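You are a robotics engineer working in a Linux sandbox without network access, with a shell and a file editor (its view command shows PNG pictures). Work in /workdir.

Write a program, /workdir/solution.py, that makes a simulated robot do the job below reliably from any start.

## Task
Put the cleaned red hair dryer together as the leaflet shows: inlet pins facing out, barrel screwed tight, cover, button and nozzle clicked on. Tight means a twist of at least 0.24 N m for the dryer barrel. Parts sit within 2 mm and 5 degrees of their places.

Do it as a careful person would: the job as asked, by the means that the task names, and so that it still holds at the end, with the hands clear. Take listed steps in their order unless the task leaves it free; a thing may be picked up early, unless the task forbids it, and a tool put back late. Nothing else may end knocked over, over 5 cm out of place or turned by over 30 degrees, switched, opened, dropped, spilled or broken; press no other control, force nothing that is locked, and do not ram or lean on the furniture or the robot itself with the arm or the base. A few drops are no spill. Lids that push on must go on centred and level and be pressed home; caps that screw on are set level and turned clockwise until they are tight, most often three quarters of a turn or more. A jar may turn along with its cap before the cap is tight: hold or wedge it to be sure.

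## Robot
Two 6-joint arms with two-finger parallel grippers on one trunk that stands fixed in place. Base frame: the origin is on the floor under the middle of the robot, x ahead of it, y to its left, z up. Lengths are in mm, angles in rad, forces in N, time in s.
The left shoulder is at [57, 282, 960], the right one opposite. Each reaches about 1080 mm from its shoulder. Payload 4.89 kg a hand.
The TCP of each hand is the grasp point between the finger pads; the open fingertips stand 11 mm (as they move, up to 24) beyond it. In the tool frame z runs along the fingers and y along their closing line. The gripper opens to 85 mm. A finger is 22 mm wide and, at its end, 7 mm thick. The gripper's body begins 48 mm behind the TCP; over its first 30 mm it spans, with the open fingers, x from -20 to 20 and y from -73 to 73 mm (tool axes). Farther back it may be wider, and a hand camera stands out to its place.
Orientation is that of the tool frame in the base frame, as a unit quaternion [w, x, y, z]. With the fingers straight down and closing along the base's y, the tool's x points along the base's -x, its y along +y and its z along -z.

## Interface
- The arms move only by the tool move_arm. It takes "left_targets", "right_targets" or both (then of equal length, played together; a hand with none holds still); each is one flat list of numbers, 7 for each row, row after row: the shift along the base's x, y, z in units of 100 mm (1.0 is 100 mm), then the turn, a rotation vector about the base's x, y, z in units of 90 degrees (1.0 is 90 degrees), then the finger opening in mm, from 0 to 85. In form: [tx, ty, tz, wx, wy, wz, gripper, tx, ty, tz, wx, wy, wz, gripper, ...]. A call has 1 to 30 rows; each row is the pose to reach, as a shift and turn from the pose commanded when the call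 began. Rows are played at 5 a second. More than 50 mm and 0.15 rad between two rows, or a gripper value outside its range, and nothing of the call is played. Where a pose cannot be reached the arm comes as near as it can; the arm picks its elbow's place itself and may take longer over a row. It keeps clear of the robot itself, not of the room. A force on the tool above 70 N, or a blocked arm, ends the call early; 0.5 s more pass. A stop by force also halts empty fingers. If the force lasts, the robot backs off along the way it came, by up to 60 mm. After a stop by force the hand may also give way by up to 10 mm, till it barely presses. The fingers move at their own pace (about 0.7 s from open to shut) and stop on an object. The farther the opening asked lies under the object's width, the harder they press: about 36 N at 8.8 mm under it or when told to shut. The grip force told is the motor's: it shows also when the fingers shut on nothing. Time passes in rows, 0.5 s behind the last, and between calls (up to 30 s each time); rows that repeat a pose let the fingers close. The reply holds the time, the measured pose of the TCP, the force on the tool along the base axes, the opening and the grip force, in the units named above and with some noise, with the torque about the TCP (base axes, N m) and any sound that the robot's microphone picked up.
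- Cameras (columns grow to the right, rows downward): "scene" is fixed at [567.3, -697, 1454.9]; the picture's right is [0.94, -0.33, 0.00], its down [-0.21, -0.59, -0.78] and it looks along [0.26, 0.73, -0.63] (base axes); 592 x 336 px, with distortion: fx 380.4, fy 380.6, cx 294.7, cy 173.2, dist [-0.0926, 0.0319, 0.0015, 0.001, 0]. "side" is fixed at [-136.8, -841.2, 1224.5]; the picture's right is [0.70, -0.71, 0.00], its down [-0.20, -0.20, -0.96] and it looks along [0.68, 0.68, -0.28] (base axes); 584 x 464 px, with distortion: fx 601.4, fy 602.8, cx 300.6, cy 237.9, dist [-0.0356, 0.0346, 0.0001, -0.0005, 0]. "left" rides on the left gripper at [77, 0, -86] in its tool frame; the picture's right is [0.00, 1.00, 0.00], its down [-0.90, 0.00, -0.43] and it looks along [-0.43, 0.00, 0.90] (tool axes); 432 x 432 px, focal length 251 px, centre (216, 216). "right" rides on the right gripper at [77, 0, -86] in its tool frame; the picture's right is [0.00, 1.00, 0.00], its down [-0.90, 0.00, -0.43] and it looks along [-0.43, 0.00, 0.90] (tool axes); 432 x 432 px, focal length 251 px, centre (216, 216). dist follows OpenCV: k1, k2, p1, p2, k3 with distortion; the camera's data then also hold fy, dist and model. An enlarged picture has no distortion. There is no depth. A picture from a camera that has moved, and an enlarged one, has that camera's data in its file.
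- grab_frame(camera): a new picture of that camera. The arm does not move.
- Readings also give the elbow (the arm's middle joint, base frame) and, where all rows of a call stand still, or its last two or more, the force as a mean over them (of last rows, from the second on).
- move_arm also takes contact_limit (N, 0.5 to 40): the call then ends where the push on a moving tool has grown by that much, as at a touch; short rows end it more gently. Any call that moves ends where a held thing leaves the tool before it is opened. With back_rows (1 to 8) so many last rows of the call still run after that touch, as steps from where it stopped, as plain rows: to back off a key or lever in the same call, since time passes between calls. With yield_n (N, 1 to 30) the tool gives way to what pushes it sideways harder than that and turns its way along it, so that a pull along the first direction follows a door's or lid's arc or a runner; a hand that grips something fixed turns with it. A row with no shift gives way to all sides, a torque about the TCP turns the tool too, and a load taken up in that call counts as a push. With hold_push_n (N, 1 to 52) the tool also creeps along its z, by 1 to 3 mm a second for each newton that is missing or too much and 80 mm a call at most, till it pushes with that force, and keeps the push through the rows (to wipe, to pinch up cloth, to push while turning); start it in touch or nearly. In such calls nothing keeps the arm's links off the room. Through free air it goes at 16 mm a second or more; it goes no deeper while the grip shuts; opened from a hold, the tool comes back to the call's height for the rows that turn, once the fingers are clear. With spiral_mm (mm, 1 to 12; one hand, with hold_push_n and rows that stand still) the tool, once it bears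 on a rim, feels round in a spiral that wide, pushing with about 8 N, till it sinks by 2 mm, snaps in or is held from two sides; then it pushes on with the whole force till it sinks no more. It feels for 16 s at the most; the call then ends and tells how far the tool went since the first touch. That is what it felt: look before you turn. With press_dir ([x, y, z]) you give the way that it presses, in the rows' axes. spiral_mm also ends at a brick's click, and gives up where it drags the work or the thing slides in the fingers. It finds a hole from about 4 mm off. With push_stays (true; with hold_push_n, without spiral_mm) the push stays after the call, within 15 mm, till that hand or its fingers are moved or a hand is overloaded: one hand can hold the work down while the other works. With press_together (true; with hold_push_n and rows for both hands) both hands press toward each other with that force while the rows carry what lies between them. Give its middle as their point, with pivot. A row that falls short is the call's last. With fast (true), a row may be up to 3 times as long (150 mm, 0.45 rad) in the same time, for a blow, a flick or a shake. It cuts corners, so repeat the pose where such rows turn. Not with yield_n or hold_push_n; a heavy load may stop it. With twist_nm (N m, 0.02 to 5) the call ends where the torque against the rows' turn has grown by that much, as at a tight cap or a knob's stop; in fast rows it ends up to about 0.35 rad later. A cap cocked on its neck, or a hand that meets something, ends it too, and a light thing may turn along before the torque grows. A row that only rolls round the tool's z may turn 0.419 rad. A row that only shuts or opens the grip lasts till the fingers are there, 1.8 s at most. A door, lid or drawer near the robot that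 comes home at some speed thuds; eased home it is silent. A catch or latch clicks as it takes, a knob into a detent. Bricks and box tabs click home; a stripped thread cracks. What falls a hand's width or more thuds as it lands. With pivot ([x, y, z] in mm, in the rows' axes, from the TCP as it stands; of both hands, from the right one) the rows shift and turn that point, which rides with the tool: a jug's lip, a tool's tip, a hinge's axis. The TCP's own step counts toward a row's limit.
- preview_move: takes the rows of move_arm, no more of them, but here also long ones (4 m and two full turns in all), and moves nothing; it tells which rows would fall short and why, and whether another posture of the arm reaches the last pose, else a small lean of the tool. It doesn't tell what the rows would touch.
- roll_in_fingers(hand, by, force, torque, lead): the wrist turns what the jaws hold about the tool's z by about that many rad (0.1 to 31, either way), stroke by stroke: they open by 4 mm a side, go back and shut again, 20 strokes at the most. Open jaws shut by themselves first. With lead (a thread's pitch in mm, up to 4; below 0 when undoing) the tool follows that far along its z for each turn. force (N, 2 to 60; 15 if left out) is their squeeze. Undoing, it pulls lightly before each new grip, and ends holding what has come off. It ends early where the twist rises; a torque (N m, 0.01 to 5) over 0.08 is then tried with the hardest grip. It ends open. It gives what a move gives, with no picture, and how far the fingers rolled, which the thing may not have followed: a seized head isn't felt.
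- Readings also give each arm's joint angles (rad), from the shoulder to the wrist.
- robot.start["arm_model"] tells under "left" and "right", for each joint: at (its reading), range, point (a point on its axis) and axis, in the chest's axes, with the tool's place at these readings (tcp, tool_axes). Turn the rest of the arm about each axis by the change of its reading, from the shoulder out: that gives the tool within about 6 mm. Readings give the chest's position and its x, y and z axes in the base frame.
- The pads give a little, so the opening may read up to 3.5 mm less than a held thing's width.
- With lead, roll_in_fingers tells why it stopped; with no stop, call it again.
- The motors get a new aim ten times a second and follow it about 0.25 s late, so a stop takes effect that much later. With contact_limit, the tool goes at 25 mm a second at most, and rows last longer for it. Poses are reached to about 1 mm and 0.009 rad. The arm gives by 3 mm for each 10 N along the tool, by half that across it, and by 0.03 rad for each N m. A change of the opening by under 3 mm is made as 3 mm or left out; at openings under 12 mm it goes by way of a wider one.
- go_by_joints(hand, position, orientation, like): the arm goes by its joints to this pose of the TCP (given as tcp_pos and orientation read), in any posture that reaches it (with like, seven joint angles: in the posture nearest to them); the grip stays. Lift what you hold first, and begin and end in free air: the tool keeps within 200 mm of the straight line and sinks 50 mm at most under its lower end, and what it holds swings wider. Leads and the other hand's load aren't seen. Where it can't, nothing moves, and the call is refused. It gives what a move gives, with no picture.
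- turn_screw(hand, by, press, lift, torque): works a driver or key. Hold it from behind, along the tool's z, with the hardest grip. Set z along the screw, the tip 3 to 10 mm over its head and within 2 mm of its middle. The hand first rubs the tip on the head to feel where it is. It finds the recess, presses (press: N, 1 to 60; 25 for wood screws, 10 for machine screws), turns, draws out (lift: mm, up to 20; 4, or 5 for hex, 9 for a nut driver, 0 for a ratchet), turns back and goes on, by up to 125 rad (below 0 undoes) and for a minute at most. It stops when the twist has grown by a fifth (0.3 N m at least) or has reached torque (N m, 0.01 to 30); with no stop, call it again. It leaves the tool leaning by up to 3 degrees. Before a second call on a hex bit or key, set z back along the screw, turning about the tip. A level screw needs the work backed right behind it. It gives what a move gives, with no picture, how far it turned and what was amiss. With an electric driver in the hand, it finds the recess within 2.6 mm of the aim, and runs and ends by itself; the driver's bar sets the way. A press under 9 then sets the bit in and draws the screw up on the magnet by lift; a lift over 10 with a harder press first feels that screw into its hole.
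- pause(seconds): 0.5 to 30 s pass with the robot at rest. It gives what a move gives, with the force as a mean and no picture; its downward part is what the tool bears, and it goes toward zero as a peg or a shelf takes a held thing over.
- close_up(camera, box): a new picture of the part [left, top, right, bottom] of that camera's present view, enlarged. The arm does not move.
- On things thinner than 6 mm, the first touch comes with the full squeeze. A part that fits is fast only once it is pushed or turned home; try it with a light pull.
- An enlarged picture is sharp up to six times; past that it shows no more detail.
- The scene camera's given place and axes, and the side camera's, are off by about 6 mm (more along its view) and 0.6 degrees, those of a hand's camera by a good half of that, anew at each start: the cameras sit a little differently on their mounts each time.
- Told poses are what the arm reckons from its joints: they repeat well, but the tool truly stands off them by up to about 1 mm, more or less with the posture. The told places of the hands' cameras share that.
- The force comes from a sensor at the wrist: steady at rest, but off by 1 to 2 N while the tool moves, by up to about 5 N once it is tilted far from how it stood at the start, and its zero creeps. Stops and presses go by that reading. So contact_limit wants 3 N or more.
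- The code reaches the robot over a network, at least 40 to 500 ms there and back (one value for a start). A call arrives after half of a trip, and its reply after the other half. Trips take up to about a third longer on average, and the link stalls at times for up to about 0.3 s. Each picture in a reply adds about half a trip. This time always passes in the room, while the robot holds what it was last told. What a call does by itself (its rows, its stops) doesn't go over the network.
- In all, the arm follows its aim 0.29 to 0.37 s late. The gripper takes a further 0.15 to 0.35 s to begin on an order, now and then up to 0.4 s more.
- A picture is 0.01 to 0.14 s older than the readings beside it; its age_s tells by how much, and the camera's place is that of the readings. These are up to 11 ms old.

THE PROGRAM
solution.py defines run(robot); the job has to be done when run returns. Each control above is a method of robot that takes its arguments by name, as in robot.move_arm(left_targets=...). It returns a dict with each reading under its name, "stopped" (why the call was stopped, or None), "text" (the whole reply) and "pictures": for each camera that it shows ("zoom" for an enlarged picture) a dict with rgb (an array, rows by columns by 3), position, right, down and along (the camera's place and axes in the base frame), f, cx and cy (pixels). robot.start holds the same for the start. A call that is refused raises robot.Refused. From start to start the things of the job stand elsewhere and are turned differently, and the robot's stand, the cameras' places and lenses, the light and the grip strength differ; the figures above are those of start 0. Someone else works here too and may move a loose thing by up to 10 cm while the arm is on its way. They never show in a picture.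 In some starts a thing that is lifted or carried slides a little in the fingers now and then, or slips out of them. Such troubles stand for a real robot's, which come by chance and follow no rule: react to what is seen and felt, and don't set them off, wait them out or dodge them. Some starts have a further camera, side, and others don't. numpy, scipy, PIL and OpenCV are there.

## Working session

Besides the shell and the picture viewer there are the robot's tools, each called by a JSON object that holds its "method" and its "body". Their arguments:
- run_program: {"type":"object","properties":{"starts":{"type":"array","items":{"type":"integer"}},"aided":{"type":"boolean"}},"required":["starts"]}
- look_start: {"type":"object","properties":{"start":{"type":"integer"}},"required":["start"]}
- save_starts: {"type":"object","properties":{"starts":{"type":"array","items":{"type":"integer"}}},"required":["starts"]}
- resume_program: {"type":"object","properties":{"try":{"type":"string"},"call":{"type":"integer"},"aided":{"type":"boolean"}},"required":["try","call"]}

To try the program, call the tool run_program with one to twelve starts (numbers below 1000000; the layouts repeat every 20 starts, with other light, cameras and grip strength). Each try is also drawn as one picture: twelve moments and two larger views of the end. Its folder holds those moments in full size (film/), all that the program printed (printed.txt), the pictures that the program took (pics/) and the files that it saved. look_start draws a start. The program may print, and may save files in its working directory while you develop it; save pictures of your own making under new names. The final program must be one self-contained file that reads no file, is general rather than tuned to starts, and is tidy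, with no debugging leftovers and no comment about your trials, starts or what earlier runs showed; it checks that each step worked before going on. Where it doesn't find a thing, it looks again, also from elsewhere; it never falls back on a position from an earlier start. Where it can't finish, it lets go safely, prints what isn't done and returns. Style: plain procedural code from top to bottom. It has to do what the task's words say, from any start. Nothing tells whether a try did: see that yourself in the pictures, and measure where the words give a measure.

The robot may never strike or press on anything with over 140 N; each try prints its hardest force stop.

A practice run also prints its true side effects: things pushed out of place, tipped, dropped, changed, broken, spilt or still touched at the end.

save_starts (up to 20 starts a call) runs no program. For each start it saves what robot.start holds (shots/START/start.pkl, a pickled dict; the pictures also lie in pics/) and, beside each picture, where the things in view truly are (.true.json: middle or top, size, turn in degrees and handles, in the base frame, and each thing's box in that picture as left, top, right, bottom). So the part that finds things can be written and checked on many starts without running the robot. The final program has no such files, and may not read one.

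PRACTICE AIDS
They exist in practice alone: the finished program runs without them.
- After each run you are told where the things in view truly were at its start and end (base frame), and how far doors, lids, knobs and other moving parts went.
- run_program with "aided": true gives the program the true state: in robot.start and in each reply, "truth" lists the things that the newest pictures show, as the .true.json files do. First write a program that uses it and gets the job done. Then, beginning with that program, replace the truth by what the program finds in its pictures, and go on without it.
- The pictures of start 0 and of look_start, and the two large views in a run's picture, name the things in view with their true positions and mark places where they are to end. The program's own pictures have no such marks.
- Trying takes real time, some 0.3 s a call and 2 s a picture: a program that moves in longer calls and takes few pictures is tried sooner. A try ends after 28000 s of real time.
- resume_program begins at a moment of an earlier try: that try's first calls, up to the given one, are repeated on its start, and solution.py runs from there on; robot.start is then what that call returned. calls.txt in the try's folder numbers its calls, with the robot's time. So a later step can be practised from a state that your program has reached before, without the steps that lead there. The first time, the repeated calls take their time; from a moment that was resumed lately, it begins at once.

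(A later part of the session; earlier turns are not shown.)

View /workdir/pics/m.png

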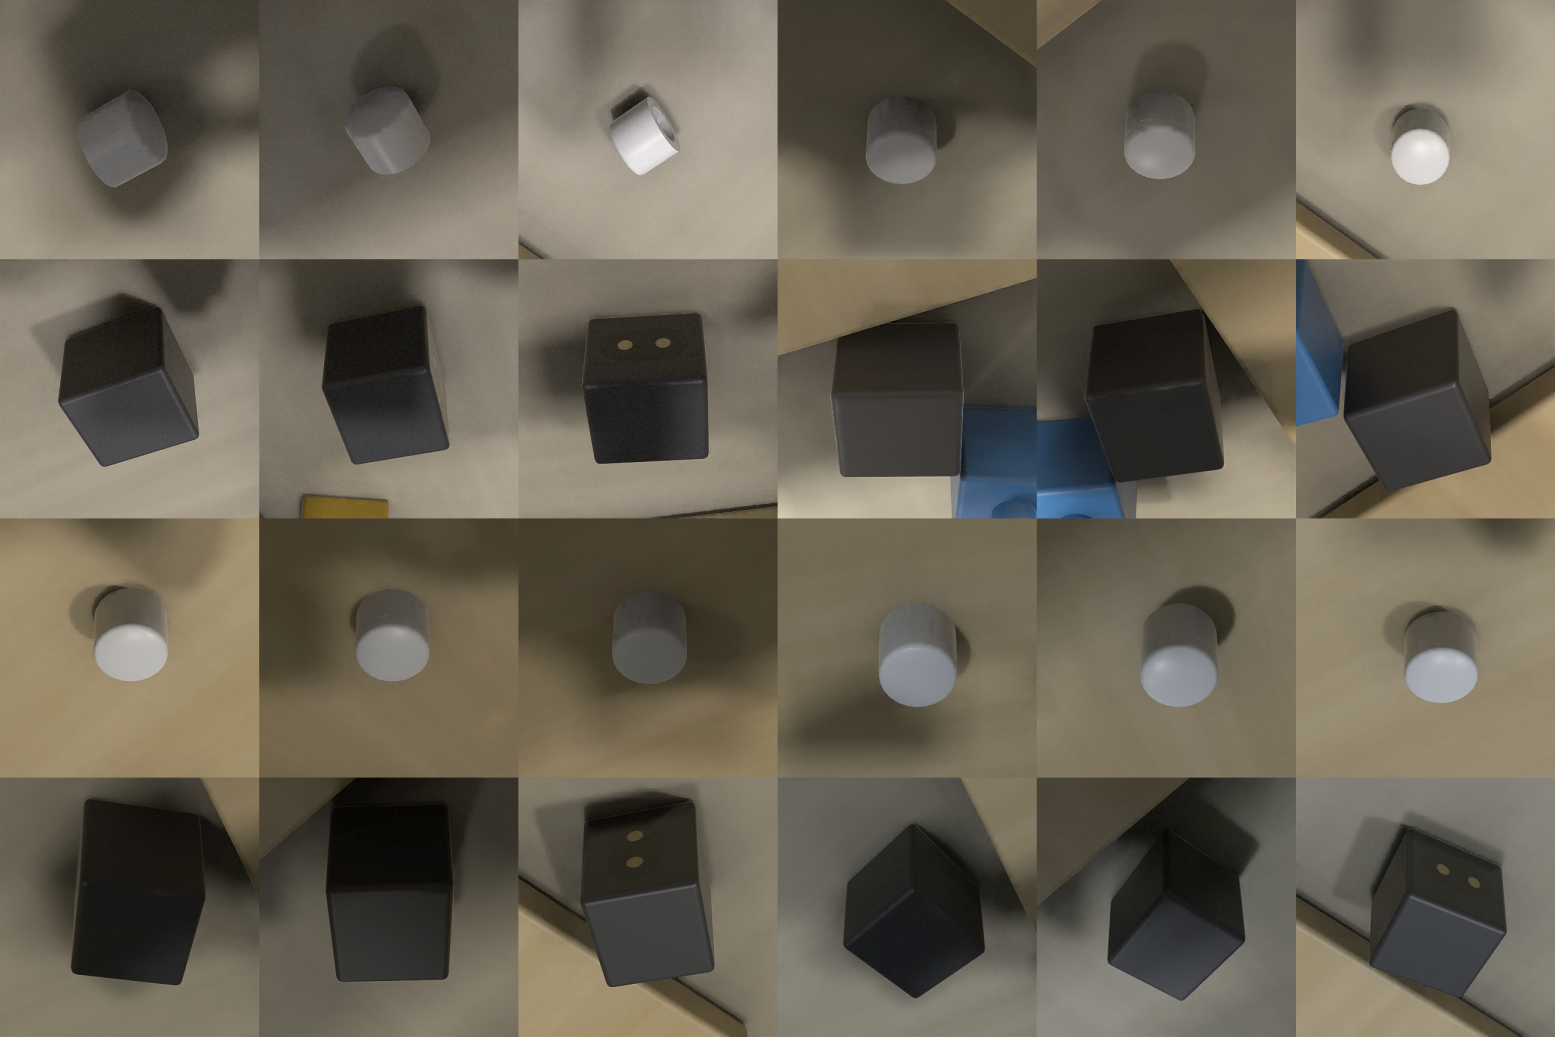

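```bash
cd /workdir && df -h . | tail -1; du -sh runs; ls runs | tail -14; ls runs/017*/ | head -8; ls runs/017*/pics | sed -n 1,8p; tail -3 runs/017*/calls.txt | cut -c1-200; grep -n -A3 -E "barrel \[|PUSH|  AT" runs/017*/printed.txt | cut -c1-260 | head -50; grep -n -i "roll_in" runs/017*/calls.txt | cut -c1-200
```

```text
/dev/vda        252G  2.8G   79G   4% /
1.2G	runs
014_start20
015_start20
016_start20
017_start20
018_start100
018_start101
018_start102
018_start104
018_start105
018_start107
018_start108
018_start113
018_start115
018_start118
calls.txt
ck111.pkl
ck22.pkl
ck38.pkl
ck60.pkl
ck76.pkl
ck95.pkl
film
000_left.json
000_left.png
000_right.json
000_right.png
000_scene.json
000_scene.png
000_side.json
000_side.png
131 353.8 s close_up
132 359.0 s move_arm
133 360.4 s move_arm
4:  pre dryer barrel [912.52  79.99 751.5 ] z[ 0. -0.  1.] yaw -87.6 0.67
5-  grip 0.2 54.4 32.3 [ 0.3 -1.1  0.5]
6-  held [13.27  0.   83.57] z[-0.18 -0.   -0.98] yaw -109.6 -> [12.98 -0.06 83.21] z[-0.18  0.   -0.98] yaw -108.2 0.56
7-  held [12.98 -0.06 83.21] z[-0.18  0.   -0.98] yaw -108.2 -> [13.01 -0.01 83.26] z[-0.18  0.   -0.98] yaw -108.0 0.59
--
11:  pre dryer barrel [683.12 268.97 739.47] z[ 0. -0.  1.] yaw -78.9 0.71
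12-  grip -0.0 54.0 39.4 [ 0.1 -0.3  0.7]
13-  held [ 0.57  0.   84.73] z[-0.   -0.01 -1.  ] yaw -100.0 -> [ 1.01  0.2  83.51] z[ 0. -0. -1.] yaw -99.5 0.55
14-  housing [789.64 174.69 750.96] z[ 0. -0.  1.] yaw -89.8 0.64
15:  AT [ 0.26 -0.13 54.43] [-0.3 -1.1  0.7] [ 0.14 -0.02  0.02] w54.0 None stopped in row 5 (left hand): the force on the tool changed 
16:  barrel [-0.79  1.18 50.53] fingers rolled: 7.994 | strokes: 4
17-{'name': 'dryer barrel', 'centre': [791.0, 174.0, 852.0], 'size': [74.0, 74.0, 102.0], 'yaw': 171.0, 'tilt': 0, 'foot_top_z': [801.0, 903.0]}
18-[-0.1 -0.5  0.4] [ 0.04 -0.03  0.01] w68.0 None 
19-None
20:  barrel [-0.07  0.29 50.84] fingers rolled: 1.222 | strokes: 3 | stopped: the twist at the wrist rose to the torque asked for
21-{'name': 'dryer barrel', 'centre': [789.0, 175.0, 851.0], 'size': [74.0, 74.0, 102.0], 'yaw': 97.0, 'tilt': 0, 'foot_top_z': [800.0, 902.0]}
22-[ 0.2 -0.2 -0.3] [0.02 0.02 0.01] w67.1 None the twist at the wrist rose to the torque asked for
23-the twist at the wrist rose to the torque asked for
--
38:  AT [  0.25   0.   144.13] [ 0.3 -1.   1. ] [0.11 0.02 0.01] w13.7 None stopped in row 7 (left hand): the force on the tool changed 
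39:  PUSH [  0.16   0.47 143.23] [-2.6 -1.8 20.2] [0.09 0.06 0.02] w13.7 None 
40-  TRUTH [('arrel', 48.0, 97.0), ('rille', 144.0, -105.0)]
41-CHECKPOINT 95 dryer nozzle
42-dryer nozzle refined [ 913.31 -103.46  751.74] z[-0.  0.  1.] yaw -90.2 0.67
--
54:  AT [  0.28  -0.45 148.07] [ 0.1 -0.9 -2. ] [0.1  0.03 0.01] w56.0 None stopped in row 9 (left hand): the force on the tool changed 
55:  PUSH [  0.24   0.04 139.37] [-5.   1.2 21.8] [0.11 0.3  0.  ] w56.0 snap 
56-  TRUTH [('arrel', 48.0, 97.0), ('rille', 144.0, -104.0), ('ozzle', 138.0, -90.0)]
54:54 138.3 s roll_in_fingers
56:56 164.5 s roll_in_fingers
```

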